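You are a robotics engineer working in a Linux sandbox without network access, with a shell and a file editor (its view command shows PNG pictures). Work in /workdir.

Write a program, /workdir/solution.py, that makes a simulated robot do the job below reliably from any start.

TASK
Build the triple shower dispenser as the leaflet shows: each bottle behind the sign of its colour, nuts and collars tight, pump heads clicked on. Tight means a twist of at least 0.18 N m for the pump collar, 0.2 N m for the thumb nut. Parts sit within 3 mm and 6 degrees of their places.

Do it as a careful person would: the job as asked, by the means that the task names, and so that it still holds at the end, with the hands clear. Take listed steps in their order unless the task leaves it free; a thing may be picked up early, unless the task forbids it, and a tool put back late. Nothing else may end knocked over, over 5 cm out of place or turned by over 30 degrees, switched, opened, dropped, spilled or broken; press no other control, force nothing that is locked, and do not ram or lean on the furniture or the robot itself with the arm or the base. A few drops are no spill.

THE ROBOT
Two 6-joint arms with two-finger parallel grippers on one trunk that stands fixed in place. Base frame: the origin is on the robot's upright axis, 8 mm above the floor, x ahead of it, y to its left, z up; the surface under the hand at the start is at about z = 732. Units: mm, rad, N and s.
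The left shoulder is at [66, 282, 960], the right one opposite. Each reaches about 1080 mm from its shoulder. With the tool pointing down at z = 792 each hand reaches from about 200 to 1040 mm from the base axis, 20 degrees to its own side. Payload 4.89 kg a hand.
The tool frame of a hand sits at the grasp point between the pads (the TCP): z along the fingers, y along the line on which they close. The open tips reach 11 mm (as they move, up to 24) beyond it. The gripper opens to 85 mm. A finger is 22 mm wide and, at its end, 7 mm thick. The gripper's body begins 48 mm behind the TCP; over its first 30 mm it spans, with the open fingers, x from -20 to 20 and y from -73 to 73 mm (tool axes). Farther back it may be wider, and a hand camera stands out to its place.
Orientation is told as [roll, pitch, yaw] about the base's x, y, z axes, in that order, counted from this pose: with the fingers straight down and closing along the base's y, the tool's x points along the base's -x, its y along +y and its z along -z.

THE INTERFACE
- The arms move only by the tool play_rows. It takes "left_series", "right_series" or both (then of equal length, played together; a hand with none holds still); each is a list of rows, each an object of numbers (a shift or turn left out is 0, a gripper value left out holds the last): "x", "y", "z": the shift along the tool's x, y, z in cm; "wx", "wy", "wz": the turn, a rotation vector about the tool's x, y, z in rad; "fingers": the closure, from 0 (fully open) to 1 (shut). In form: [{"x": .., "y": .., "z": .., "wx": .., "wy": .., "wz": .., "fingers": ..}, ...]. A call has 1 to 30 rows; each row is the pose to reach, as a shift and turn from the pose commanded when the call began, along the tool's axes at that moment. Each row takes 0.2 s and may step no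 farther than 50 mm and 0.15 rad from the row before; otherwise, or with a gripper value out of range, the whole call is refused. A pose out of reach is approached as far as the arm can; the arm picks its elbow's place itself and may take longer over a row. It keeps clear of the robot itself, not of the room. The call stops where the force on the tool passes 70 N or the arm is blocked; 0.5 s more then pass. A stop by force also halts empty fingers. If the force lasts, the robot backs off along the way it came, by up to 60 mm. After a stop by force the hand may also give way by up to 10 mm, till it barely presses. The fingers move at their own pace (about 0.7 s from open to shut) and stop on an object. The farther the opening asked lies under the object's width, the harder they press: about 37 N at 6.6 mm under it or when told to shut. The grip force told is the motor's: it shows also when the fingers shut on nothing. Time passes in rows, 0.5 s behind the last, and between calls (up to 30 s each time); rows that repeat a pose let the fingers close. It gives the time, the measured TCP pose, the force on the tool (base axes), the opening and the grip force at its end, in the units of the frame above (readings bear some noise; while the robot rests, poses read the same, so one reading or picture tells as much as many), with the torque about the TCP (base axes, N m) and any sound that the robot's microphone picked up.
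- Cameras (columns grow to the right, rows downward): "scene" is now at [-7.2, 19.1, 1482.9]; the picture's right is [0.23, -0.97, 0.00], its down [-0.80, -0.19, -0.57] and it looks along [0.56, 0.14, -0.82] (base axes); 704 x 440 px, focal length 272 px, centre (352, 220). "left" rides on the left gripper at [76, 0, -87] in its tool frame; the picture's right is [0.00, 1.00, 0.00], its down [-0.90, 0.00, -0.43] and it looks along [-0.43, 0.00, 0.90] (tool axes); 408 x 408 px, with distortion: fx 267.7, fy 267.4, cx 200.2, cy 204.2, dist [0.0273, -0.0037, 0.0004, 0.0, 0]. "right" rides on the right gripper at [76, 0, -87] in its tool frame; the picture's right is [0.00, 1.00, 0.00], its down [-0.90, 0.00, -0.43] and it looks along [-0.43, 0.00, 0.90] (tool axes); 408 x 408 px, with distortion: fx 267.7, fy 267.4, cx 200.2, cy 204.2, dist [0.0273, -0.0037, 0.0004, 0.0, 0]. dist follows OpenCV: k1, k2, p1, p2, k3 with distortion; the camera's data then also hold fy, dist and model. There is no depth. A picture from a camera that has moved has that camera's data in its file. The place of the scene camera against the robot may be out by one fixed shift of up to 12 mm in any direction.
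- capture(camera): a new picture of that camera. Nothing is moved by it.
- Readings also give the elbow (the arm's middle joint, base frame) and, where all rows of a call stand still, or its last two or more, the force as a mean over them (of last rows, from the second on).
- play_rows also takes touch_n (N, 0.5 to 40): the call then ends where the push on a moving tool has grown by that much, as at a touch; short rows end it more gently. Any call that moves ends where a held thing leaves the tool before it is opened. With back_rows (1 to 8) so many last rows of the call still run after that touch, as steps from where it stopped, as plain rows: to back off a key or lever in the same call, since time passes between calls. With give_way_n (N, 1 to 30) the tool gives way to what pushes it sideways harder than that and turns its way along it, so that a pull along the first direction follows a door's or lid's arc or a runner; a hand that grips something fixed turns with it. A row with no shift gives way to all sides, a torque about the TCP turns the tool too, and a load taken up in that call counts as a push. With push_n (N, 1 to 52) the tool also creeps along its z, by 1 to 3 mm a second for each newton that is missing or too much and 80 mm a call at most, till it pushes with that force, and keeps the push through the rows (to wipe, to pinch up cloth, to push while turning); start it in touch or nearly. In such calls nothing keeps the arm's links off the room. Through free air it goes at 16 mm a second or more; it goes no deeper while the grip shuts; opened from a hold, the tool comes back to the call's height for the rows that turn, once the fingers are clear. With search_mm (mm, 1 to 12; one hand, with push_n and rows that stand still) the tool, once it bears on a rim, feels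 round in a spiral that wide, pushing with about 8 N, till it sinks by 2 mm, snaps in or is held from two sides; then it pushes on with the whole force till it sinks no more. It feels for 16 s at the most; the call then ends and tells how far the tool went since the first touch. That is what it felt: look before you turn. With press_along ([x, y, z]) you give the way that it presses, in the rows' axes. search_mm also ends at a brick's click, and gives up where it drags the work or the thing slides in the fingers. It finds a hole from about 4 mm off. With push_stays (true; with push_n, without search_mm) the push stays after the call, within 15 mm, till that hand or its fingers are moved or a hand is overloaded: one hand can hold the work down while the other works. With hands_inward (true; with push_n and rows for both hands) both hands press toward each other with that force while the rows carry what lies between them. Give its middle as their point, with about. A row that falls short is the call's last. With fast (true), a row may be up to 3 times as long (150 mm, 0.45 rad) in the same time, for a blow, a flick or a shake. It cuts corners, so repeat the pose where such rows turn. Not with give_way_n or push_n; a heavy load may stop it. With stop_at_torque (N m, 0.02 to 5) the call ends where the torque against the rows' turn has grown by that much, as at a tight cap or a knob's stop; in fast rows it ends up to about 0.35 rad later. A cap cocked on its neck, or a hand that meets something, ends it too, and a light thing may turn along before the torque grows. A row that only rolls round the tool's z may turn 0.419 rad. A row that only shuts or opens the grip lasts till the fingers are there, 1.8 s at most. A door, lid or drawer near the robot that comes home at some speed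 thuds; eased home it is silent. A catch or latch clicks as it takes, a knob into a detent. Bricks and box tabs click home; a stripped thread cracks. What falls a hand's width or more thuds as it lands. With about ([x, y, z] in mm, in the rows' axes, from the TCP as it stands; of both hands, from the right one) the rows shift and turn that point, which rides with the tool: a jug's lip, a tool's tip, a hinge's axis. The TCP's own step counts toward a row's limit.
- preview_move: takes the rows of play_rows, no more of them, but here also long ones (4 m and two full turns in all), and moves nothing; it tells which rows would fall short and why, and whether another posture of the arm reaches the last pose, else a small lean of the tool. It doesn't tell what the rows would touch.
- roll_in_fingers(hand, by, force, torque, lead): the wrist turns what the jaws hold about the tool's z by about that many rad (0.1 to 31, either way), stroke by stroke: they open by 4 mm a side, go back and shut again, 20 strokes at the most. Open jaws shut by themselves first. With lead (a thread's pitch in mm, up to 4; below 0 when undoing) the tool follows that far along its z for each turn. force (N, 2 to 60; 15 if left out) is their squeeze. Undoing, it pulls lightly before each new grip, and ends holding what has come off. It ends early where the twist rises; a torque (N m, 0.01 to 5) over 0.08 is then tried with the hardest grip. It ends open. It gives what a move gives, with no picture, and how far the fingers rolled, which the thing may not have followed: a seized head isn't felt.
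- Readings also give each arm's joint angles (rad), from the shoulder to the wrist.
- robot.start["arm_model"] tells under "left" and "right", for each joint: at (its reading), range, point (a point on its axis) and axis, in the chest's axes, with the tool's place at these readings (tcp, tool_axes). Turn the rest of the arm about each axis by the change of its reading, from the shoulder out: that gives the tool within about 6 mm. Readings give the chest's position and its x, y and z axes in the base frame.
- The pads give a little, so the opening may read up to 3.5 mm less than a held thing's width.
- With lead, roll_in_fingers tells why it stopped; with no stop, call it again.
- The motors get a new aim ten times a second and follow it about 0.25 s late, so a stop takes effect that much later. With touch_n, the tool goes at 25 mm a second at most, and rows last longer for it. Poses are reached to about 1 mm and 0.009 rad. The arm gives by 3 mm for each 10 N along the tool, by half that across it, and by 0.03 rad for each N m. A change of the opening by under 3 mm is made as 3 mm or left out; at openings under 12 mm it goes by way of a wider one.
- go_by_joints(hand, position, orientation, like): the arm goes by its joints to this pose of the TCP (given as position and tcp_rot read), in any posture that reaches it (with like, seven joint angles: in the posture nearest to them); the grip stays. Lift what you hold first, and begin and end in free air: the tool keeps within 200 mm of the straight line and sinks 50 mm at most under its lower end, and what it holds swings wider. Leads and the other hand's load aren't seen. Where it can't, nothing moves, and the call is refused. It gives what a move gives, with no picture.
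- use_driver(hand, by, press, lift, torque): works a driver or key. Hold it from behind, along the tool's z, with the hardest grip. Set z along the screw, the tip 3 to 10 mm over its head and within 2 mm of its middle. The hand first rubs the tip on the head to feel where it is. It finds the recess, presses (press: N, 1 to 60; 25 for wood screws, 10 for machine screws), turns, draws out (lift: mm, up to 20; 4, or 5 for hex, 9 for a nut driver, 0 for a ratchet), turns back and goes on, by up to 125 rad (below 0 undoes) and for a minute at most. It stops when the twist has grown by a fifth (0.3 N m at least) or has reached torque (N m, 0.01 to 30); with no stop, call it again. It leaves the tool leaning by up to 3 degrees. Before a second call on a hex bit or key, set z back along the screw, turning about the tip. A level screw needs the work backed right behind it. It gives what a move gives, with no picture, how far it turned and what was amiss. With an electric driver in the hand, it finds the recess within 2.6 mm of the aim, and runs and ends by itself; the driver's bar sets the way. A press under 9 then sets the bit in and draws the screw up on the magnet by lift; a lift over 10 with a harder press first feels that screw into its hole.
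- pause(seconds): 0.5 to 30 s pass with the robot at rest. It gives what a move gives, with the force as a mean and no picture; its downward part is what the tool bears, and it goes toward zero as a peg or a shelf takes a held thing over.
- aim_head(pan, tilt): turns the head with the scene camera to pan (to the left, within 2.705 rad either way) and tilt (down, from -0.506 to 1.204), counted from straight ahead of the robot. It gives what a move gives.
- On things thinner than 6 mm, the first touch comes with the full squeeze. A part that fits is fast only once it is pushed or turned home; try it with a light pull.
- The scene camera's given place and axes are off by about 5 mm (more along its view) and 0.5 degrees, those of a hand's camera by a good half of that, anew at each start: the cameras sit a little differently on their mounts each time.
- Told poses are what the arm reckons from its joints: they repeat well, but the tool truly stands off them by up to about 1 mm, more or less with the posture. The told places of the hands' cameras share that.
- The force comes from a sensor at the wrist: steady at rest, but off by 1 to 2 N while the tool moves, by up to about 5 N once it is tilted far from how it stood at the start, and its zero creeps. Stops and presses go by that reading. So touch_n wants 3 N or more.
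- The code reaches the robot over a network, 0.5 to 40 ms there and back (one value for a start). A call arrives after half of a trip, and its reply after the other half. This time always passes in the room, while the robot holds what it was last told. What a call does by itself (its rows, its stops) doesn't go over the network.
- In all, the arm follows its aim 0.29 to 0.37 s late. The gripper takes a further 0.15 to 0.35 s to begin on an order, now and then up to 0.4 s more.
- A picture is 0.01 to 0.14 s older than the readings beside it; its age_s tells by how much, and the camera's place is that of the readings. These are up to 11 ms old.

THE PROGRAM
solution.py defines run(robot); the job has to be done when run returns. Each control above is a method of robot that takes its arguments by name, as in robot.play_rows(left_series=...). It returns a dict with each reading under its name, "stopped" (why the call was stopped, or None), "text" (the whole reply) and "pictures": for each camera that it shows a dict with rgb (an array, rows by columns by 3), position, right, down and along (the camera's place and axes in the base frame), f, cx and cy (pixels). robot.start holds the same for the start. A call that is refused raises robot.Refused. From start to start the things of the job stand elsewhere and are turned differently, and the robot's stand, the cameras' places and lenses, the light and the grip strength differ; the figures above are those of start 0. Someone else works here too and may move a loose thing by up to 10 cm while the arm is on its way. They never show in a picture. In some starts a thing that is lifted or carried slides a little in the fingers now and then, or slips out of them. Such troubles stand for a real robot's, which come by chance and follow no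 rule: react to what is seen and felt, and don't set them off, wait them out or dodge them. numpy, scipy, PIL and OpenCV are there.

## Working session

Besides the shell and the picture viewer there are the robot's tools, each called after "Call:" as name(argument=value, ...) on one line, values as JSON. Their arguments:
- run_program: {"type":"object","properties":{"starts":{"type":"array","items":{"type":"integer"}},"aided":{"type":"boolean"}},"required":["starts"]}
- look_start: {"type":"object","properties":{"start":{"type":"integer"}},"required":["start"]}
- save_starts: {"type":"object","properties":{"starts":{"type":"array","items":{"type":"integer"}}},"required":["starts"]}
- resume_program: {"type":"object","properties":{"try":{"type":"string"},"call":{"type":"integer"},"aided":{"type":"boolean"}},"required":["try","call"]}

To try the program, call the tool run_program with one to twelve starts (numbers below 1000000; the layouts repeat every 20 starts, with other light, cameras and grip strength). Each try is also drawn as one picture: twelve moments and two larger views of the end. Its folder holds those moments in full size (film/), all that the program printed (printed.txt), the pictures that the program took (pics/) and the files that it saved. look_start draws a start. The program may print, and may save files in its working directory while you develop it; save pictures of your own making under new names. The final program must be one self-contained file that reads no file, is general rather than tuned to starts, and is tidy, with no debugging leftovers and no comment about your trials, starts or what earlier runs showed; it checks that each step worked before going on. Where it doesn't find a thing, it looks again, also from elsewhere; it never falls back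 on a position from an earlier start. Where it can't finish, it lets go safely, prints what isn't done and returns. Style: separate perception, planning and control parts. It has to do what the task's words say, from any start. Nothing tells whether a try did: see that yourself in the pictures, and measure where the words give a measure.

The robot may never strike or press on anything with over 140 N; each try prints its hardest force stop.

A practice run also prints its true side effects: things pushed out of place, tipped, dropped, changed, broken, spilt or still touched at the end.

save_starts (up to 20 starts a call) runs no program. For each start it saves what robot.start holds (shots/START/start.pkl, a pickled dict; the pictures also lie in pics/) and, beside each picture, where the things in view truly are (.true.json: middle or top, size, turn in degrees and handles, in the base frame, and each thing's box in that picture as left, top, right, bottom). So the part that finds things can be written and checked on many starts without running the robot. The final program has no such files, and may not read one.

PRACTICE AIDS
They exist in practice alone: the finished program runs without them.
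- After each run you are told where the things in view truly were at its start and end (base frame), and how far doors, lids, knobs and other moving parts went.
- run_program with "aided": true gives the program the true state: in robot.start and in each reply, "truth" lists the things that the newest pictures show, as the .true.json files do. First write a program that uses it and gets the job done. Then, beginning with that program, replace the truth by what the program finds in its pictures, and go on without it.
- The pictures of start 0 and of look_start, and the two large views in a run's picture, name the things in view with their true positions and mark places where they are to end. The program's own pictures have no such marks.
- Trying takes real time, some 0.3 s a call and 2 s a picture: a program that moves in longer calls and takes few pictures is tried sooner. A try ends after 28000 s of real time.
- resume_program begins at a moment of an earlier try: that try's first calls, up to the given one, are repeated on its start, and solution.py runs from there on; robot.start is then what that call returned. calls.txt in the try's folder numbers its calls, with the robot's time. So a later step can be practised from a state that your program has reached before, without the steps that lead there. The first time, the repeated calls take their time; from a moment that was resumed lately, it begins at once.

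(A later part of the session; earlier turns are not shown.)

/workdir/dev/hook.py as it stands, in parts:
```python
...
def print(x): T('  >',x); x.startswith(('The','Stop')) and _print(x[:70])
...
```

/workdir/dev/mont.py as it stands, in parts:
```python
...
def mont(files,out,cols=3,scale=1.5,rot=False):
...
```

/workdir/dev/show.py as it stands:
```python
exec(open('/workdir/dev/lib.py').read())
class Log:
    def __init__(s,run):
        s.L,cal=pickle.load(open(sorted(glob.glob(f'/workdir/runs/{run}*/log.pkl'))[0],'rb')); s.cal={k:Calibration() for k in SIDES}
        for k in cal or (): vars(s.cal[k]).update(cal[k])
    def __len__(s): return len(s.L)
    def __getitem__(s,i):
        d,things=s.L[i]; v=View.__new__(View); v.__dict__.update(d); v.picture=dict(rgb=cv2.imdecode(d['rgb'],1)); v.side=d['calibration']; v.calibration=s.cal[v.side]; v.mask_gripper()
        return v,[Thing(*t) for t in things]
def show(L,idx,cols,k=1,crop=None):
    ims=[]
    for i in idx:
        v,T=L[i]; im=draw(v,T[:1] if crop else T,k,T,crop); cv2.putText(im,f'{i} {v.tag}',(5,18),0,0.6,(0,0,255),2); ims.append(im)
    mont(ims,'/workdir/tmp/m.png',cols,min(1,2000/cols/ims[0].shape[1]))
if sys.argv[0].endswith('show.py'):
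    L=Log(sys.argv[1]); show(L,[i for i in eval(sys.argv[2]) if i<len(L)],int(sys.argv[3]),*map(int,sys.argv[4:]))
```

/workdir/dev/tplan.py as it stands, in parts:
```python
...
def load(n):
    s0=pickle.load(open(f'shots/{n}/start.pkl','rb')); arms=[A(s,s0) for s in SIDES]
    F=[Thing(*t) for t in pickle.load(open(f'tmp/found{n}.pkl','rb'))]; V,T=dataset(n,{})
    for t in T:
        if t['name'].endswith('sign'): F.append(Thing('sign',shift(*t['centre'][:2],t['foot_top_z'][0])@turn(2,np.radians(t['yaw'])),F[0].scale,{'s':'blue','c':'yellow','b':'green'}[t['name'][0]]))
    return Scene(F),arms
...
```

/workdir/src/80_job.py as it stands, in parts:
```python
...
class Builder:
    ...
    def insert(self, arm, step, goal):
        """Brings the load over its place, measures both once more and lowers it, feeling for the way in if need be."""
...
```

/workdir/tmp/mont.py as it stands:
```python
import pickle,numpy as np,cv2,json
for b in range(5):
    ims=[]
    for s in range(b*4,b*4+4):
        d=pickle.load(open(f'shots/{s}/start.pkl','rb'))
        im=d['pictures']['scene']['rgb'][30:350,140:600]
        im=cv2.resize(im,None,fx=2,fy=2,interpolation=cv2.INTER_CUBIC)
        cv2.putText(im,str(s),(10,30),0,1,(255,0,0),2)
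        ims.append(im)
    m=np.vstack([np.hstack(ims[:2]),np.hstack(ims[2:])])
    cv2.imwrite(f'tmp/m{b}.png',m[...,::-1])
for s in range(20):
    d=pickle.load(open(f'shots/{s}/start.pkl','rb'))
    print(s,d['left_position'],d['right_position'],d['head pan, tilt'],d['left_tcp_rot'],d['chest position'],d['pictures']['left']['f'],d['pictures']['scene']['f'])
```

View /workdir/runs/064_start403/film.png

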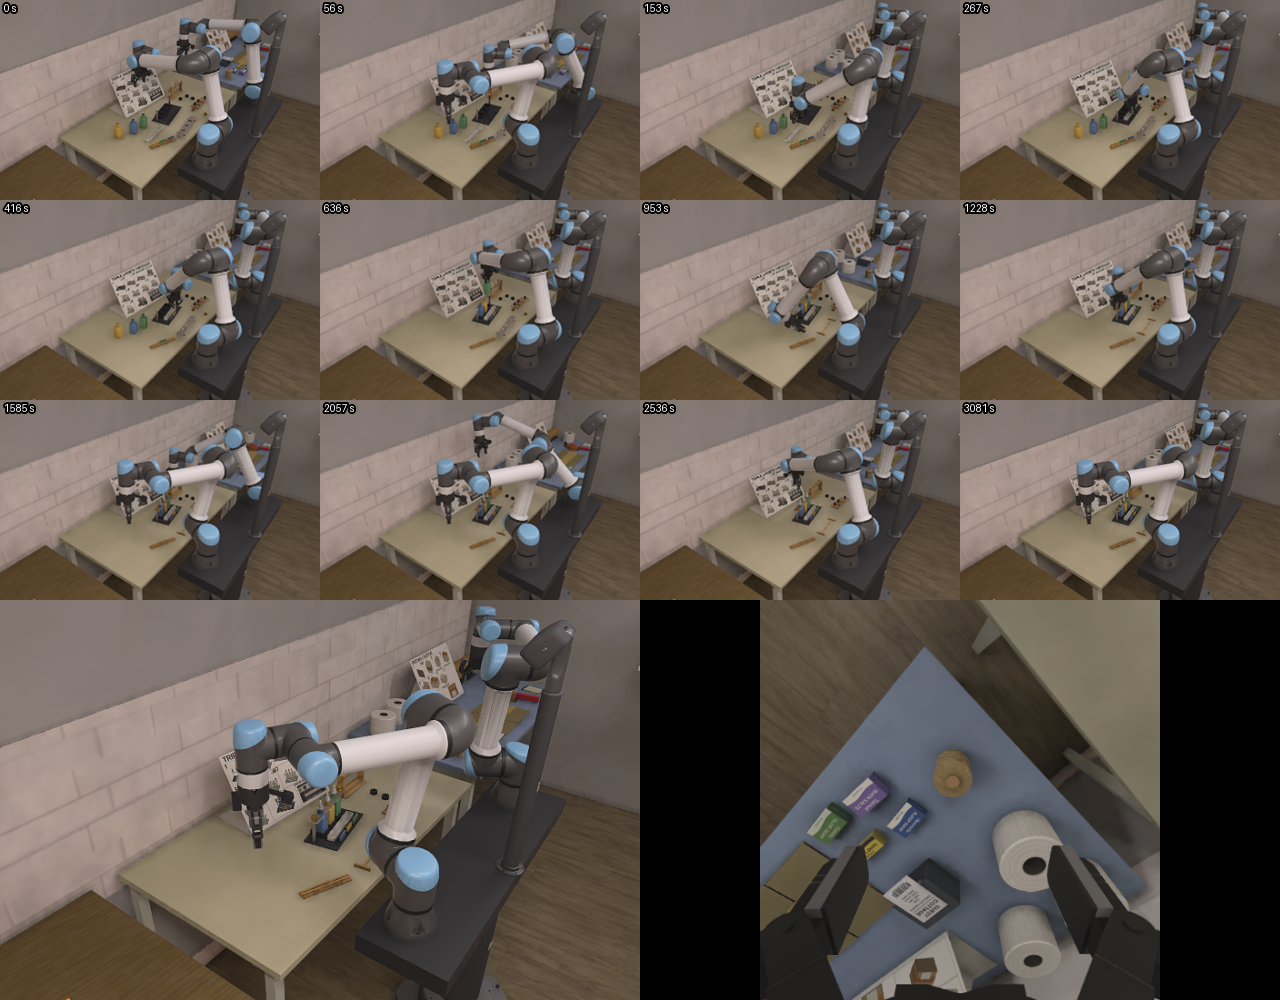

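View /workdir/runs/064_start404/film.png

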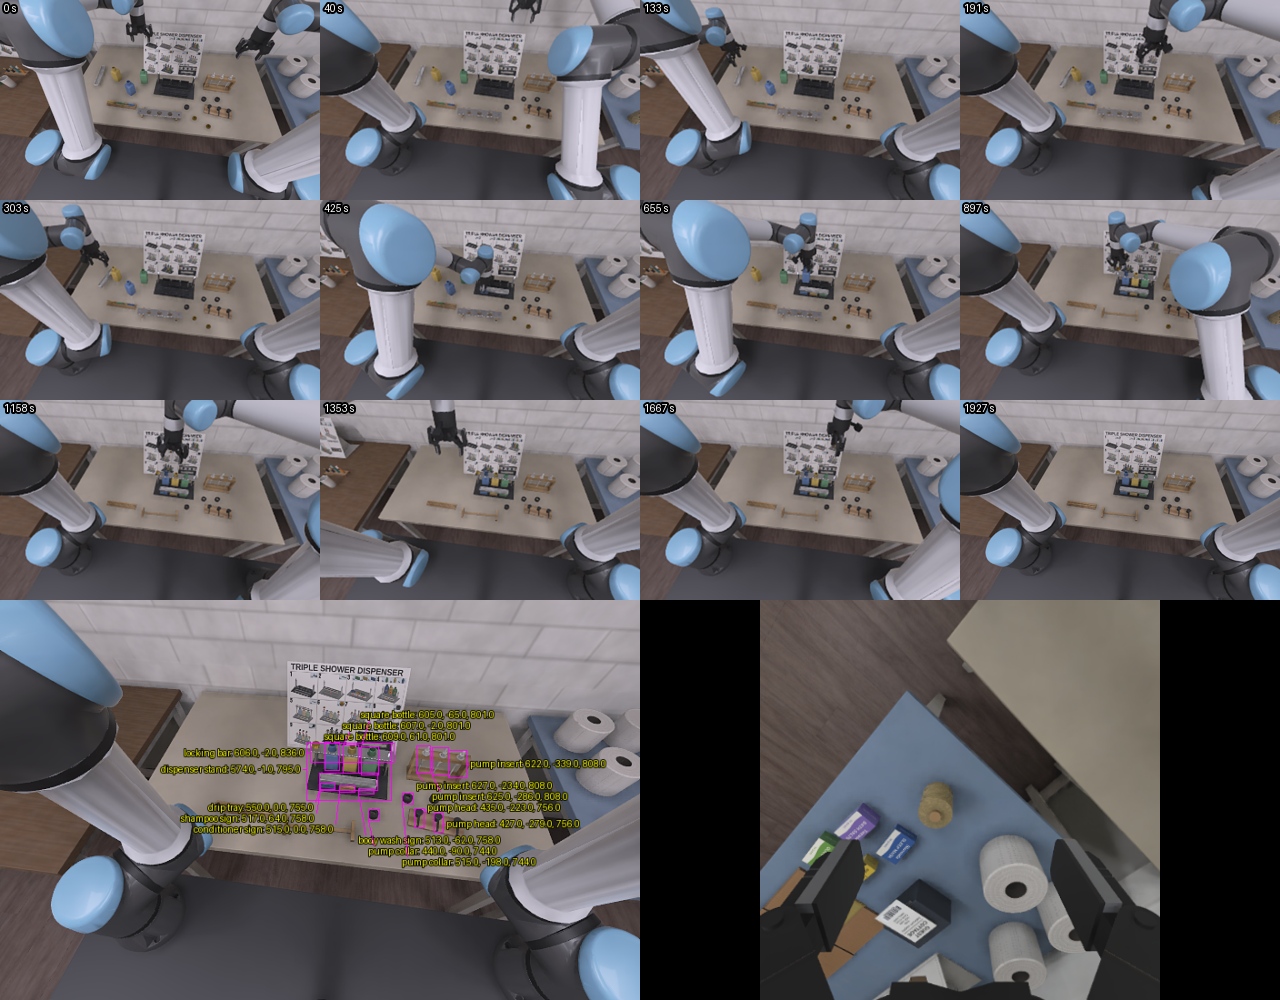

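```bash
cd /workdir; ls runs/064_start403 runs/064_start403/film; ls runs/064_start403/pics | wc -l; head -5 runs/064_start404/calls.txt | cut -c1-300; grep -n -i "left the" runs/064_start404/calls.txt | cut -c1-300
```

```text
runs/064_start403:
calls.txt
film
film.png
pics
printed.txt
solution.py

runs/064_start403/film:
00_0s.png
01_56s.png
02_153s.png
03_267s.png
04_416s.png
05_636s.png
06_953s.png
07_1228s.png
08_1585s.png
09_2057s.png
10_2536s.png
11_3081s.png
618
1 1.5 s play_rows
2 2.5 s pause
3 3.8 s play_rows
4 4.9 s pause
5 8.1 s play_rows
```

```bash
cd /workdir && cat src/60_plan.py
```

```text
class Scene:
    """The table and all that is known to be on it."""

    def __init__(self, things):
        self.things, self.fitted, self.tried_grips = things, {}, []
        self.stand, self.leaflet = self.all("stand")[0], self.all("leaflet")[0]
        self.level = self.stand.position[2]
        self.area = ConvexHull([thing.position[:2] for thing in things]).equations

    def all(self, kind):
        return [thing for thing in self.things if thing.kind == kind]

    def loose(self, kind, colour):
        return [thing for thing in self.all(kind) if thing.colour == colour and thing not in self.fitted.values()]

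    def besides(self, thing):
        return [other for other in self.things if other is not thing]

    def with_arm(self, reach, tool, opening):
        """The scene with a hand and its arm in it, for the other arm to keep clear of."""
        ball = np.vstack([ring(np.cos(angle), np.sin(angle), count=8) for angle in (-1.2, -0.4, 0.4, 1.2)])
        ball, joints = 0.9 * LIMB_RADIUS * ball, reach.limbs(tool)[[0, 2, 6, -1]]
        limbs = Shape([np.vstack([ball + start, ball + end]) for start, end in itertools.pairwise(joints)], step=30.0)
        scene = copy.copy(self)
        scene.things = self.things + [hand(tool, opening), Thing("arm", np.eye(4), 1.0, shape=limbs)]
        return scene

    def on_board(self, part):
        return part.kind == "head" and part.frame[2, 2] > 0.98 and 5 < part.position[2] - self.level < 16

    def strays(self, thing):
        """Whether a thing lies well outside the kit's place, where the room's own things may be taken for it."""
        return (self.area @ (*thing.pivot[:2], 1)).max() > 130

    def tries_near(self, thing):
        return sum(thing.distance_to(grip[None, :3, 3], 30.0) < 25 for grip in self.tried_grips)

    def tries_like(self, tools):
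        """How often each tool pose, or one much like it, has been tried in this step."""
        return sum(ramp(length(tools[..., :3, 3] - grip[:3, 3]), 40, 10)
                   * ramp((tools * grip)[..., :3, :3].sum((-1, -2)), 2.3, 3) for grip in self.tried_grips)

    def move_stand(self, frame):
        (move, spin), about = difference(self.stand.frame, frame), self.stand.position
        for thing in (self.stand, *self.fitted.values()):
            thing.frame = nudged(thing.frame, move, spin, about)

    def clearance(self, body, ignore=(), cap=20.0):
        gaps = [body.gap(thing, cap + 10) - 10 if thing.kind == "leaflet" else body.gap(thing, cap)
                for thing in self.things if thing not in ignore]
        return min(gaps + [cap, body.heights[0] - self.level + 1])

    def arm_clearance(self, reach, tool, opening, ignore=(), cap=20.0):
        """The clearance of a hand and its arm; below zero where the pose is out of reach."""
        if reach.room(tool) < 3:
            return -100.0
        limbs = reach.limbs(tool)
        lowest = limbs[:, 2].min() - self.level
        near = [thing for thing in self.things if lowest < 280 or thing.kind in ("leaflet", "hand", "arm")]
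        to_wall = self.leaflet.position[0] + 190 - limbs[:, 0].max()
        free = min(lowest, to_wall, *(thing.distance_to(limbs, cap + LIMB_RADIUS) for thing in near))
        return min(free - LIMB_RADIUS, self.clearance(hand(tool, opening), ignore, cap))

    def lift_height(self, part, frame):
        """How far a part has to rise from a frame to come clear of what it rests in."""
        below = [thing for thing in self.besides(part) if part.at(frame).gap(thing) < 1.5]
        heights = (h for h in range(10, 130, 10) if all(part.at(raised(frame, h)).gap(thing) > 3 for thing in below))
        return max(next(heights, 130) + 10, 30)


def parking_pose(side):
    sign = 1 if side == "left" else -1
    return tool_pose((380, 700 * sign, 1140), 0.8 * sign)


def survey_poses(side, attempt):
    """High poses from which a hand sees its half of the table; they differ from one attempt to the next."""
    outer, inner = (500, 200) if side == "left" else (-400, -100)
    yaw = (0, 0.7, -0.7)[attempt % 3]
    return [camera_pose(np.array([x, y - 120 * yaw, 1220]), 0, yaw, 0.26)
            for x, y in ((380, outer), (680, outer), (680, inner), (380, inner))]


def calibration_poses(reach, stand):
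    """Poses over the stand that differ in the wrist's roll."""
    out = unit((stand.position - reach.base) * (1, 1, 0))
    poses = [tool_pose(stand.position, bearing(out), np.cross(-UP, out) * lean) @ shift(z=-250)
             for lean in np.arange(0, 1, 0.05)]
    tool = next((tool for tool in poses if reach.room(tool) > 15), poses[-1])
    return [tool @ turn(2, reach.posture(tool)[1] - roll) for roll in np.linspace(-2.5, 2.5, 5)]


def plan_path(scene, reach, start, end, opening, load=None):
    """A free way between two tool poses. An empty hand goes high; a load goes slowly and no higher than need be."""
    def clearance(tool):
        free = scene.arm_clearance(reach, tool, opening, [load])
        return min(free, scene.clearance(load.at(tool @ inverse(start) @ load.frame), [load])) if load else free

    def over(tool, height, pull):
        toward = (reach.base + (480, -0.2 * reach.base[1], 0) - tool[:3, 3]) * (1, 1, 0)
        return nudged(tool, unit(toward) * min(pull, length(toward)) + UP * (height - tool[2, 3]))

    def climbing_late(level_leg):
        heights = [start[2, 3] + max(scene.level + 40 - load.heights[0], 0)]
        for tool in level_leg:
            heights.append(next((height for height in np.arange(heights[-1], tool[2, 3], 10)
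                                 if clearance(over(tool, height, 0)) >= 20), tool[2, 3]))
        heights = np.array(heights[1:])
        return [over(tool, max(heights[i:] - 20 * np.arange(-1, len(heights) - i - 1).clip(0)), 0)
                for i, tool in enumerate(level_leg)]

    lowest, distance = max(start[2, 3], end[2, 3]), length(end[:2, 3] - start[:2, 3])
    cruise = scene.level + (start[2, 3] - load.heights[0] + 40 if load else 25 + min(160, distance))
    needed = [18, np.clip(clearance(start) - 1, -20, 8), np.clip(clearance(end) - 1, 0, 8)]
    options = itertools.product((0, 50, 120, 300), lowest + np.arange(0, 360, 20))
    for pull, height in sorted(options, key=lambda option: option[0] + abs(option[1] - cruise)):
        corners = [start, over(start, height, pull), over(end, height, pull), end]
        if min(map(reach.room, corners[1:])) >= 3 and all(
                clearance(tool) >= least for i, least in zip((1, 0, 2), needed)
                for tool in reach.sweep(*corners[i:i + 2], 20.0)):
            if load and not pull:
                corners[1:3] = climbing_late(corners[1:2] + reach.sweep(*corners[1:3], 20.0))[:-1] + corners[2:3]
            return [tool for a, b in zip(corners, corners[1:]) if not np.allclose(a, b, atol=1e-3)
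                    for tool in reach.sweep(a, b, 30.0 if load else 40.0)]
    return None


def final_descent(scene, path, bottom):
    """The index from which a path only sinks among the things on the table, till its lowest point is at the bottom."""
    heights = np.array([tool[2, 3] for tool in path])
    sinking = (np.diff(heights, prepend=np.inf) < -0.5) & (heights - heights[-1:] + bottom < scene.level + TALLEST)
    return len(path) - np.cumprod(sinking[::-1]).sum()


def plan_opening(scene, reach, tool, opening):
    """The nearest pose, on a free way straight behind or above a tool pose, where the hand has room to open wide."""
    for direction in (-tool[:3, 2], UP):
        for there in (nudged(tool, way * direction) for way in range(0, 120, 8)):
            if scene.arm_clearance(reach, there, FULL_OPENING) > 6:
                return there
            if scene.arm_clearance(reach, there, opening) < MARGIN:
                break
    return None


def plan_view(scene, reach, target, distance, yaw, tilt=0.4):
    """A free tool pose whose camera looks at the target, as near as may be to the wished direction."""
    options = itertools.product(np.arange(-8, 8) * PI / 8, (-0.3, 0, 0.25, 0.5, 0.75), (0, 40, 90, 160))
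    for swing, lean, back in sorted(options, key=lambda o: abs(o[0]) + 2 * abs(o[1]) + o[2] / 70):
        tool = camera_pose(target, distance + back, yaw + swing, tilt + lean)
        if reach.room(tool) > 20 and tool[2, 2] < -0.6 and scene.arm_clearance(reach, tool, FULL_OPENING, cap=30) >= 30:
            return tool
    return None


ROUND = np.arange(ANY_TURN) * 2 * PI / ANY_TURN
ACROSS, ALONG, ON_END = np.array([0, PI]), np.array([0.5 * PI, 1.5 * PI]), None
STEEP, ANY_TILT = np.arange(-45, 46, 15), np.arange(-105, 106, 15)
SLANTED = np.array([-60, -45, -30, 30, 45, 60])
BESIDE_SPOUT, NEAR_SPOUT = np.r_[ALONG - 0.45, ALONG + 0.45], np.r_[ACROSS - 0.55, ACROSS + 0.55]
# Where a part may be pinched: a point, turns about the part's axis, tilts (degrees), the width there,
# how far the tips reach beyond the point, and a cost.
PINCHES = {
    "tray": [((x, y, 15), ACROSS, STEEP, 2.8, 6, abs(x) / 40) for x in (0, -45, 45) for y in (-14.5, 14.5)]
    + [((x, 0, 11), ACROSS, STEEP, 31.8, 6, 3) for x in (-45, 0, 45)]
    + [((x, 0, 10), turns, (0, 180), width, 2, 3) for x in (-45, 0, 45)
       for turns, width in ((ACROSS, 31), (ON_END, 20))],
    "sign": [((0, 0, 22), ACROSS, STEEP, 4, 7, 0), ((0, 0, 14), ALONG, (-90, 90), 49.8, 0.5, 3),
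             ((0, 0, 4), ALONG, (-45, 45), 49.8, -10.3, 3), ((0, 0, 9), ALONG, (-60, 60), 49.8, -5.8, 3),
             ((0, 0, 6), ACROSS, STEEP + 180, 4, 7, 4), ((19, 0, 14), (0,), STEEP + 90, 4, 7, 4),
             ((-19, 0, 14), (0,), STEEP - 90, 4, 7, 4), ((0, 0, 14), ALONG, range(0, 360, 15), 49.8, 0.5, 5)]
    + [((x, 0, 14), ON_END, range(0, 360, 15), 28, 0.5, 4) for x in (0, -18, 18)],
    "bottle": [((0, 0, 106), ROUND, ANY_TILT, 24.6, 13, 0)]
    + [((0, 0, z), ROUND[::6], ANY_TILT, 49.4, 12, 2) for z in (70, 50)],
    "stand": [((x, ROW_Y, 92), ROUND, SLANTED, 14.5, 9, 0) for x in (-POST_X, POST_X)],
    "bar": [((x, 0, 2.5), ACROSS, STEEP, 43.4, 6, abs(x) / 15) for x in (0, -33, 33)]
    + [((x, y, 2.5), ON_END, (0, 180), 5, 6, 4) for x in (-33, 33) for y in (-14, 14)],
    "nut": [((0, 0, 10.5), ROUND, ANY_TILT, 26, 6.5, 0), ((0, 0, 13), ROUND, SLANTED, 26, 5, 1),
            ((0, 0, 3), ROUND, SLANTED + 180, 26, 5, 1)],
    "collar": [((0, 0, 10), ROUND, ANY_TILT, 31.8, 6.5, 0), ((0, 0, 16), ROUND, SLANTED, 31.8, 9, 1),
               ((0, 0, 1), ROUND, SLANTED + 180, 31.8, 9, 1)],
    "insert": [((0, 0, 111), ROUND, (-15, 0, 15), 15.3, 5.5, 0), ((0, 0, 129), ROUND, ANY_TILT, 7.9, 6, 2),
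               ((0, 0, 101.7), ROUND, ANY_TILT, 24.1, 5.5, 4), ((0, 0, 87), ROUND, (-90, 90), 14, 5.5, 3),
               ((10, 0, 101.7), ON_END, STEEP + 90, 2, 1.8, 8)],
    "head": [((0, 0, 19.5), ALONG, ANY_TILT, 23.6, 9, 0), ((0, 0, 19.5), BESIDE_SPOUT, ANY_TILT, 23.6, 9, 1),
             ((0, 0, 19.5), ALONG, (180,), 23.6, 2.5, 2), ((0, 0, 25), NEAR_SPOUT, SLANTED, 23.6, 4.9, 3),
             ((0, 0, 19.5), NEAR_SPOUT, np.r_[SLANTED, SLANTED + 180, -90, 90], 23.6, 2.1, 3),
             ((0, 0, 5), ROUND, np.r_[SLANTED, 0] + 180, 18.4, 6, 3), ((0, 0, -3), ROUND, SLANTED + 180, 18.4, 9, 4),
             ((0, 0, 11.8), ON_END, range(0, 360, 15), 23.5, 3, 6), ((0, -28, 18.4), ON_END, (-90, 90), 6.2, 2.5, 7)],
}
PLAY, HOVER, MARGIN, SIDE_STEP = 11.0, 45.0, 1.2, 100


class Grasp:
    """A pose of the tool in a part's frame."""

    def __init__(self, part, frame, width, cost):
        self.part, self.frame, self.width, self.cost = part, frame, width, cost
        self.opening = width + PLAY

    def sound(self):
        """Whether the shut hand meets the part with the faces of its pads alone."""
        return self.part.kind == "tray" or hand(self.frame, self.width + 2).gap(self.part) > 0


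@functools.cache
def grasps(kind, scale):
    part, found = Thing(kind, np.eye(4), scale), []
    for point, turns, tilts, width, bite, cost in PINCHES[kind]:
        attitudes = [turn(0, angle) for angle in ALONG] if turns is ON_END else [turn(2, angle) for angle in turns]
        shortenings = (0, 1.2, 2.5, 5)[:2 + (bite > 2) + (bite > 5)]
        for attitude, tilt, shorter in itertools.product(attitudes, np.radians(tilts), shortenings):
            frame = (pose(np.array(point) * scale) @ attitude @ turn(1, tilt) @ TOOL_DOWN
                     @ shift(z=bite - shorter - tip_depth(width * scale)))
            found.append(Grasp(part, frame, width * scale, cost + 0.5 * shorter))
    return found


class Move(NamedTuple):
    """A way to take a part to a goal, with the straight lift at its start and the straight descent at its end."""
    arm: object
    grasp: Grasp
    goal: np.ndarray
    lift: float
    descent: float
    final: bool = True


def plan_move(scene, arms, part, frame, goals, descent, margin, goal_costs=0.0, coaxial=False):
    """The easiest move that takes a part from a frame to one of the goals, if there is any."""
    def free(arm, grasp, tool):
        return grasp.sound and all(scene.arm_clearance(arm.reach, tool @ shift(z=-back), grasp.opening, [part]) > margin
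                                   for back in (0, 15, 30, HOVER))

    def cost(arm, tools, widths, rise):
        tips = tools[..., 2, 3] + tools[..., 2, 2] * tip_depth(widths) - 11 * abs(tools[..., 2, 0]) - (
            widths / 2 + 7) * abs(tools[..., 2, 1])
        costs = [arm.reach.cost(poses) for poses in (tools, raised(tools, rise), tools @ shift(z=-HOVER))]
        return np.where(tips > scene.level + 0.5, np.max(costs, axis=0) + scene.tries_like(tools), np.inf)

    lift, goals = scene.lift_height(part, frame), np.array(goals)
    options = [grasp for grasp in grasps(part.kind, part.scale) if not coaxial or grasp.frame[2, 2] < -0.999]
    tools, widths = frame @ np.array([grasp.frame for grasp in options]), np.array([grasp.width for grasp in options])
    starts = [(grasp.cost + first, arm, grasp) for arm in arms
              for grasp, first in zip(options, cost(arm, tools, widths, lift))]
    best, least = None, np.inf
    for first, arm, grasp in sorted(starts, key=lambda start: start[0]):
        if first >= least:
            break
        totals = first + goal_costs + cost(arm, goals @ grasp.frame, grasp.width, descent + 15)
        order = np.argsort(totals)[:(totals < least).sum()]
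        if len(order) and free(arm, grasp, frame @ grasp.frame):
            index = next((index for index in order if free(arm, grasp, goals[index] @ grasp.frame)), None)
            if index is not None:
                best, least = Move(arm, grasp, goals[index], lift, descent), totals[index]
    return best


class Step:
    """A step of the leaflet: a part and its place in the stand.

    The part comes straight down from the entry height and may be stopped at the landing height, both counted from
    its place. Where it has a host, it is centred on that earlier part.
    """

    def __init__(self, kind, place, entry, landing=0.0, colour=None, host=None):
        self.kind, self.place, self.entry, self.landing = kind, place, entry, landing
        self.colour, self.host = colour, host

    def __str__(self):
        side = ("left ", "middle ", "right ")[1 + int(np.sign(self.place[0]))]
        return (f"{self.colour} " if self.colour else "" if self.kind in ("tray", "bar") else side) + self.kind

    def goals(self, scene):
        frame = scene.stand.place(*self.place)
        if self.host:
            host = scene.fitted[self.host]
            frame[:2, 3] = host.to_base(host.shape.corners.max(0) * UP)[:2]
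        return alike(self.kind, frame)

    def goal_near(self, scene, frame):
        return min(self.goals(scene), key=lambda goal: length(difference(goal, frame)[1]))

    def goal_turned_like(self, scene, frame):
        goal = self.goals(scene)[0]
        return goal @ turn(2, bearing((inverse(goal) @ frame)[:3, 0]))

    def likely_frames(self, scene):
        """Where a part that was let go over its place may have stayed."""
        return [raised(self.goals(scene)[0], height) for height in {0, 0.8 * self.landing}]

    def holds(self, scene, part, fastened=True):
        """Whether the part is at its place. Till it is fastened it may be as high as its landing, turned any way."""
        move, spin = difference(self.goal_near(scene, part.frame), part.frame)
        rise = 0.0 if fastened else self.landing
        tilted = part.frame[2, 2] < np.cos(np.radians(10 if rise else 6))
        turned = not rise and SYMMETRY[part.kind] != ANY_TURN and abs(spin[2]) > np.radians(3.5)
        return length(move - UP * np.clip(move[2], 0, rise)) < 3 and not tilted and not turned


def leaflet_steps():
    columns = list(zip((-PITCH, 0, PITCH), COLOUR_ORDER))
    tray = Step("tray", (0, TRAY_Y, PLATE), 9)
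    signs = [Step("sign", (x, SIGN_Y, PLATE), 9, colour=colour) for x, colour in columns]
    bottles = [Step("bottle", (x, ROW_Y, PLATE), 24, colour=colour) for x, colour in columns]
    bar = Step("bar", (0, ROW_Y, POST_SHOULDER), 25)
    nuts = [Step("nut", (x, ROW_Y, POST_SHOULDER + BAR_TOP), 16, 9.8) for x in (-POST_X, POST_X)]
    inserts = [Step("insert", (*step.place[:2], PLATE + BOTTLE_TOP - FLANGE), 101, host=step) for step in bottles]
    collars = [Step("collar", (*step.place[:2], 116.2), 45, 8.3, host=step) for step in bottles]
    heads = [Step("head", (*step.place[:2], 149.8), 13, 8.3, host=step) for step in collars]
    return [tray, *signs, *bottles, bar, *nuts, *inserts, *collars, *heads]


# The torque (N m) to which a part is tightened, and its thread's lead.
THREADS = {"nut": (0.3, 1.2), "collar": (0.3, 3.0)}
STROKE = 0.21


def plan_fitting(scene, arms, part, frame, step, margin=MARGIN):
    """The easiest move that takes a part from a frame straight to its place in the stand."""
    keep_face = np.array([0, 4]) if step.kind == "sign" else 0.0
    return plan_move(scene, arms, part, frame, step.goals(scene), step.entry * part.scale, margin,
                     goal_costs=keep_face, coaxial=step.kind in THREADS)


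def plan_stroke(scene, arms, collar):
    """The easiest move that turns a collar on by one stroke, in the narrow room between the heads."""
    collar.frame = pose(collar.position, scene.stand.frame[:3, :3]) @ turn(2, STROKE / 3)
    moves = (plan_move(scene, arms, collar, collar.frame, [collar.frame @ turn(2, -STROKE)], 0, margin, coaxial=True)
             for margin in (MARGIN, 0.0, -2.0))
    return next(filter(None, moves), None)


def plan_twist(scene, arm, head):
    """Tool poses that turn a gripped head to and fro on its stem, as far as there is room."""
    def turned(angle):
        return nudged(arm.aim, spin=angle * UP, about=head.position)

    def free(angle):
        return scene.arm_clearance(arm.reach, turned(angle), arm.opening, [head]) > 0

    back, forth = ([0, *itertools.takewhile(free, way * np.linspace(0.05, 0.5, 10))][-1] for way in (-1, 1))
    swing = np.sin(np.arange(1, 28).clip(0, 24) * PI / 12)
    return [turned(angle) for angle in np.interp(swing, (-1, 0, 1), (back, 0, forth))]


def tips_on(point, yaw, lean):
    """The tool pose that has the lowest edge of the shut finger tips on a point."""
    tool = tool_pose(point, yaw, lean)
    return tool @ shift(*(9, 5) * np.clip(15 * tool[2, :2], -1, 1), -tip_depth(0))


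def plan_hold_down(scene, arm, board, head):
    """The easiest tool pose in which shut fingers hold the board down beside its pegs, while a head is pulled off."""
    def free(tool):
        way_in = [tool @ shift(z=-back) for back in range(0, SIDE_STEP + 1, 20)]
        return all(hand(there, 0).gap(pegs) > 4 and scene.arm_clearance(arm.reach, there, 0, [board]) > 4
                   for there in way_in) and plan_path(scene, arm.reach, arm.aim, way_in[-1], 0)

    pegs, tools, costs = Thing("pegs", board.frame, board.scale), [], []
    spots = [(x, y, 10) for x in (-79, -60, -30, 0, 30, 60, 79) for y in (-25, 0, 25)
             if abs(x - board.to_local(head.position)[0]) > 40]
    for spot, heading, tilt, side in itertools.product(spots, ROUND[::2], (0.5, 0.7, 0.9, 1.1), ROUND[::6]):
        lean = tilt * np.array([np.sin(heading), -np.cos(heading), 0])
        tools.append(tips_on(board.to_base(spot), heading + side, lean))
        costs.append((abs(spot[0]) > 70) + 0.5 * (abs(spot[1]) > 20))
    costs = costs + arm.reach.cost(np.array(tools)) + scene.tries_like(np.array(tools))
    return next((tools[index] for index in np.argsort(costs) if costs[index] < np.inf and free(tools[index])), None)


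def plan_press(scene, arm, head):
    """The easiest tool pose in which shut fingers press on the middle of a head's top."""
    top = head.to_base(head.shape.corners.max(0) * UP)
    lean = np.cross(-UP, unit((top - arm.reach.base) * (1, 1, 0)))
    yaws = lean_and_yaw(arm.aim)[1], *ROUND
    tools = [tips_on(top, yaw, lean * tilt) for yaw in yaws for tilt in np.arange(0, 0.6, 0.1)]
    return min(tools, key=lambda tool: arm.reach.cost(raised(tool, HOVER)) + 0.15 * length(difference(arm.aim, tool)[1])
               + 10 * (scene.leaflet.gap(hand(tool, FULL_OPENING)) < 15))


def plan_pull(scene, arms):
    """Where a post is too far off for a nut to be screwed on: the least slide of the stand that brings it in reach."""
    def room(frame):
        tops = stand.at(frame).to_base([(x, ROW_Y, POST_TOP) for x in (-POST_X, POST_X)])
        return min(max(arm.reach.room(tool_pose(top + (HOVER + 12) * UP)) for arm in arms) for top in tops)

    def free(frame):
        return all(stand.at(frame).gap(thing) > min(stand.gap(thing) - 1, 8) for thing in scene.besides(stand))

    stand = scene.stand
    if room(stand.frame) > 12:
        return None
    slides = itertools.product(range(0, 41, 5), ROUND[::2], np.radians(np.arange(-20, 21, 4)))
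    frames = [nudged(stand.frame, (way * np.cos(heading), way * np.sin(heading), 0), angle * UP)
              for way, heading, angle in sorted(slides, key=lambda slide: slide[0] + 100 * abs(slide[2]))]
    for wanted in (28, 18, 10):
        for frame in frames:
            if room(frame) > wanted and free(frame):
                move = plan_move(scene, arms, stand, stand.frame, [frame], 0, MARGIN)
                if move:
                    return move
    return None


def free_spots(scene, part, count):
    """Places on the bare table, among the kit and handy for both arms, with room round them for a part."""
    def room(spot):
        column = np.array([(*spot, scene.level + height) for height in (4, 60, 110)])
        return min(thing.distance_to(column, wanted) for thing in scene.besides(part))

    wanted = part.shape.radius * part.scale + 55
    spots = np.array(list(itertools.product(range(330, 900, 30), range(-420, 450, 30))), float)
    spots = spots[(spots @ scene.area[:, :2].T + scene.area[:, 2]).max(1) < 0]
    spots = spots[np.argsort([length(spot - (520, 0)) - 12 * room(spot) for spot in spots])]
    chosen = []
    while len(spots) and len(chosen) < count:
        chosen.append(spots[0])
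        spots = spots[length(spots - spots[0]) > 120]
    return chosen


def plan_route(scene, arms, part, step):
    """The first of the fewest moves that take a part to its place; between them it is put on the table and taken anew.

    Where no such moves lead on, it is let go on a free spot, tipped toward upright if may be, to settle by itself.
    """
    def onward(frame, stops, margin=MARGIN):
        if not stops:
            return plan_fitting(scene, arms, part, frame, step, margin)
        goals = np.array([goal for stop in stops for goal in alike(part.kind, stop)])
        move = plan_move(scene, arms, part, frame, goals, 10, margin, goal_costs=6 * (1 - goals[:, 2, 2]))
        return move and move._replace(final=False)

    def put_down(downs, height=0.0):
        frames = [shift(*spot) @ turn(2, yaw) @ part.resting(down, scene.level + height).frame
                  for spot in spots for down in downs for yaw in ROUND[::3]]
        return [frame for frame in frames if all(part.at(frame).gap(thing) > 8 for thing in scene.besides(part))]

    move, stops = onward(part.frame, []), []
    if move:
        return move
    spots = free_spots(scene, part, 3)
    frames = put_down([down for down, height in RESTS[part.kind] if height == 0])
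    while not move:
        leads_on = [onward(raised(frame, -0.5), stops) is not None for frame in frames]
        stops, frames = ([frame for frame, good in zip(frames, leads_on) if good == wanted] for wanted in (True, False))
        stops = [stop for stop in stops if length(stop[:3, 3] - part.position) > 20
                 or all(abs(stop - frame)[:3, :3].max() > 0.2 for frame in alike(part.kind, part.frame))]
        if not stops:
            break
        move = onward(part.frame, stops)
    down = -part.frame[2, :3]
    tipped = [turn(np.argmax(part.shape.half[:2]), angle)[:3, :3] @ down for angle in (-1.0, 1.0)]
    tipped = [other for other in tipped if other[2] < down[2] - 0.3]
    for margin, stops in itertools.product((MARGIN, -2.0), (put_down(tipped, 10), put_down([down]))):
        move = move or onward(part.frame, stops, margin)
    return move
```

```bash
cd /workdir && cat dev/multi.py; cat > dev/pics.py <<'E'
import sys,json,glob,re
run=sys.argv[1]; a,b=int(sys.argv[2]),int(sys.argv[3])
calls=[l.split() for l in open(f'runs/{run}/calls.txt')]
caps=[c for c in calls if c[3]=='capture']
files=sorted(glob.glob(f'runs/{run}/pics/*.json'))
files=[f for f in files if not f.split('/')[-1].startswith('000')]
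print(len(caps),len(files))
for i,(c,f) in enumerate(zip(caps,files)):
    if a<=i<=b:
        d=json.load(open(f)); print(i,c[0],c[1],f.split('/')[-1],[round(x) for x in d['position']],[round(x,2) for x in d['along']])
E
python3 dev/pics.py 064_start404 75 112
```

```text
import sys; args=sys.argv[1:]; sys.argv=['x']
exec(open('/workdir/dev/show.py').read())
# usage: multi.py "run:i,j run:k" cols k crop
ims=[]; k=int(args[2]); crop=int(args[3]) if len(args)>3 else None
for spec in args[0].split():
    r,idx=spec.split(':'); L=Log(r+'/..'*0 if False else r)
    for i in eval('['+idx+']'):
        v,T=L[i]; im=draw(v,T[:1] if crop else T,k,T,crop); cv2.putText(im,f'{r[-7:]} {i} {v.tag}',(5,18),0,0.6,(0,0,255),2); ims.append(im)
cols=int(args[1]); mont(ims,'/workdir/tmp/m.png',cols,min(1,1800/cols/ims[0].shape[1]))
226 226
75 388 683.8 340_left.json [459, 438, 1014] [-0.18, -0.4, -0.9]
76 391 688.2 343_left.json [333, 207, 1014] [0.24, 0.37, -0.9]
77 402 703.0 346_left.json [288, 382, 1014] [0.38, -0.21, -0.9]
78 406 714.0 351_left.json [319, 321, 928] [0.43, -0.02, -0.9]
79 419 730.8 355_left.json [406, 396, 911] [-0.01, -0.43, -0.9]
80 422 735.4 366_left.json [407, 395, 896] [-0.01, -0.43, -0.9]
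81 425 739.6 371_left.json [517, 13, 902] [-0.01, -0.43, -0.9]
82 428 744.0 385_left.json [513, 15, 923] [-0.0, -0.44, -0.9]
83 439 758.4 389_left.json [403, -60, 917] [0.56, -0.02, -0.83]
84 443 768.7 392_left.json [491, 378, 1018] [0.08, -0.43, -0.9]
85 456 785.6 395_left.json [434, 267, 979] [0.42, 0.08, -0.9]
86 459 790.2 406_left.json [435, 267, 964] [0.42, 0.09, -0.9]
87 462 796.4 411_left.json [556, 116, 981] [0.3, -0.32, -0.9]
88 466 804.3 424_left.json [556, 115, 989] [0.3, -0.31, -0.9]
89 477 820.0 427_left.json [518, -27, 1010] [0.41, 0.39, -0.83]
90 480 825.0 430_left.json [573, 499, 1017] [0.19, -0.39, -0.9]
91 494 847.7 433_left.json [546, 378, 979] [0.39, 0.19, -0.9]
92 497 852.8 445_left.json [548, 378, 964] [0.39, 0.19, -0.9]
93 503 871.1 449_left.json [555, 52, 982] [0.29, -0.31, -0.9]
94 507 876.5 463_left.json [554, 52, 990] [0.29, -0.31, -0.9]
95 518 891.2 466_left.json [515, -90, 1011] [0.41, 0.39, -0.83]
96 522 898.4 469_left.json [604, 118, 1018] [0.07, 0.43, -0.9]
97 540 1107.1 472_left.json [544, 227, 978] [0.42, -0.07, -0.9]
98 543 1111.7 483_left.json [543, 226, 964] [0.42, -0.07, -0.9]
99 547 1122.3 488_left.json [532, -44, 982] [0.41, -0.12, -0.9]
100 551 1127.7 501_left.json [532, -44, 988] [0.41, -0.13, -0.9]
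101 562 1141.9 504_left.json [641, 54, 1010] [-0.16, -0.54, -0.83]
102 574 1159.1 507_left.json [248, 66, 1004] [0.44, 0.02, -0.9]
103 577 1165.5 511_left.json [368, 147, 899] [0.02, -0.43, -0.9]
104 580 1169.5 523_left.json [376, 147, 886] [-0.05, -0.43, -0.9]
105 584 1178.9 526_left.json [610, 73, 978] [-0.01, -0.43, -0.9]
106 587 1185.3 540_left.json [606, 74, 985] [-0.0, -0.43, -0.9]
107 590 1189.5 544_left.json [446, 1, 1069] [0.57, -0.01, -0.82]
108 595 1208.2 550_right.json [335, -68, 906] [0.19, -0.39, -0.9]
109 598 1211.8 554_right.json [300, -172, 894] [0.39, 0.19, -0.9]
110 601 1215.4 565_right.json [300, -172, 878] [0.39, 0.19, -0.9]
111 604 1219.0 570_right.json [543, 78, 982] [0.38, 0.21, -0.9]
112 609 1228.3 591_right.json [535, 130, 998] [0.43, -0.09, -0.9]
```

```bash
cd /workdir && sed -i "s|^files=sorted(glob.glob(f'runs/{run}/pics/\*.json'))|files=sorted(glob.glob(f'runs/{run}/pics/*.json'),key=lambda f:int(f.split('/')[-1].split('_')[0]))|" dev/pics.py && python3 dev/pics.py 064_start404 88 108; sed -n 540,580p runs/064_start404/calls.txt | tr '\n' ';'; cat dev/mont.py
```

```text
226 226
88 466 804.3 511_left.json [368, 147, 899] [0.02, -0.43, -0.9]
89 477 820.0 523_left.json [376, 147, 886] [-0.05, -0.43, -0.9]
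90 480 825.0 526_left.json [610, 73, 978] [-0.01, -0.43, -0.9]
91 494 847.7 540_left.json [606, 74, 985] [-0.0, -0.43, -0.9]
92 497 852.8 544_left.json [446, 1, 1069] [0.57, -0.01, -0.82]
93 503 871.1 550_right.json [335, -68, 906] [0.19, -0.39, -0.9]
94 507 876.5 554_right.json [300, -172, 894] [0.39, 0.19, -0.9]
95 518 891.2 565_right.json [300, -172, 878] [0.39, 0.19, -0.9]
96 522 898.4 570_right.json [543, 78, 982] [0.38, 0.21, -0.9]
97 540 1107.1 591_right.json [535, 130, 998] [0.43, -0.09, -0.9]
98 543 1111.7 594_right.json [587, 14, 996] [0.13, 0.55, -0.83]
99 547 1122.3 598_right.json [306, -140, 906] [0.11, -0.42, -0.9]
100 551 1127.7 602_right.json [253, -236, 894] [0.42, 0.11, -0.9]
101 562 1141.9 613_right.json [254, -236, 878] [0.42, 0.11, -0.9]
102 574 1159.1 626_right.json [434, 62, 1142] [0.4, -0.18, -0.9]
103 577 1165.5 629_right.json [705, -84, 1142] [-0.37, 0.23, -0.9]
104 580 1169.5 632_right.json [502, -137, 1142] [0.21, 0.39, -0.9]
105 584 1178.9 636_right.json [440, -71, 952] [0.21, -0.38, -0.9]
106 587 1185.3 639_right.json [524, -254, 951] [-0.15, 0.41, -0.9]
107 590 1189.5 642_right.json [397, -201, 951] [0.4, 0.18, -0.9]
108 595 1208.2 647_left.json [379, 415, 1220] [0.2, 0.17, -0.97]
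540 1107.1 s capture;541 1110.7 s play_rows;542 1111.7 s pause;543 1111.7 s capture;544 1117.8 s play_rows;545 1121.2 s play_rows;546 1122.2 s pause;547 1122.3 s capture;548 1125.4 s play_rows;549 1126.6 s play_rows;550 1127.6 s pause;551 1127.7 s capture;552 1129.5 s play_rows;553 1130.5 s pause;554 1131.4 s play_rows;555 1132.4 s pause;556 1135.5 s play_rows;557 1136.6 s pause;558 1137.9 s play_rows;559 1138.9 s pause;560 1140.8 s play_rows;561 1141.8 s pause;562 1141.9 s capture;563 1144.6 s play_rows;564 1146.1 s play_rows;565 1147.1 s pause;566 1149.6 s play_rows;567 1150.6 s pause;568 1151.5 s play_rows;569 1152.6 s pause;570 1154.3 s play_rows;571 1155.3 s pause;572 1158.0 s play_rows;573 1159.1 s pause;574 1159.1 s capture;575 1164.4 s play_rows;576 1165.5 s pause;577 1165.5 s capture;578 1168.4 s play_rows;579 1169.5 s pause;580 1169.5 s capture;import sys,cv2,numpy as np,glob
def mont(files,out,cols=3,scale=1.5,rot=False):
    ims=[]
    for f in files:
        im=cv2.imread(f) if isinstance(f,str) else f
        if rot: im=im[::-1,::-1]
        im=cv2.resize(im,None,fx=scale,fy=scale,interpolation=cv2.INTER_CUBIC)
        if isinstance(f,str): cv2.putText(im,f.split('/')[-1][:-4],(5,18),0,0.55,(0,0,255),2)
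        ims.append(im)
    h=max(i.shape[0] for i in ims); w=max(i.shape[1] for i in ims)
    ims=[cv2.copyMakeBorder(i,0,h-i.shape[0],0,w-i.shape[1],cv2.BORDER_CONSTANT) for i in ims]
    while len(ims)%cols: ims.append(np.zeros_like(ims[0]))
    cv2.imwrite(out,np.vstack([np.hstack(ims[i:i+cols]) for i in range(0,len(ims),cols)]))
if __name__=='__main__':
    run,a,b,cols,scale=sys.argv[1],int(sys.argv[2]),int(sys.argv[3]),int(sys.argv[4]),float(sys.argv[5])
    fs=sorted(glob.glob(f'/workdir/runs/{run}*/pics/*.png'))[a:b]
    mont(fs,'/workdir/tmp/m.png',cols,scale,len(sys.argv)>6)
```

```bash
cd /workdir && cat > dev/mm.py <<'E'
import sys,glob
sys.path.insert(0,'/workdir/dev')
from mont import mont
run=sys.argv[1]; fs=[glob.glob(f'/workdir/runs/{run}/pics/{int(n):03d}_*.png')[0] for n in sys.argv[2].split(',')]
mont(fs,'/workdir/tmp/m.png',int(sys.argv[3]),float(sys.argv[4]))
E
python3 dev/mm.py 064_start404 598,602,613,626,636,642 3 1.2
```

```text
(no output)
```

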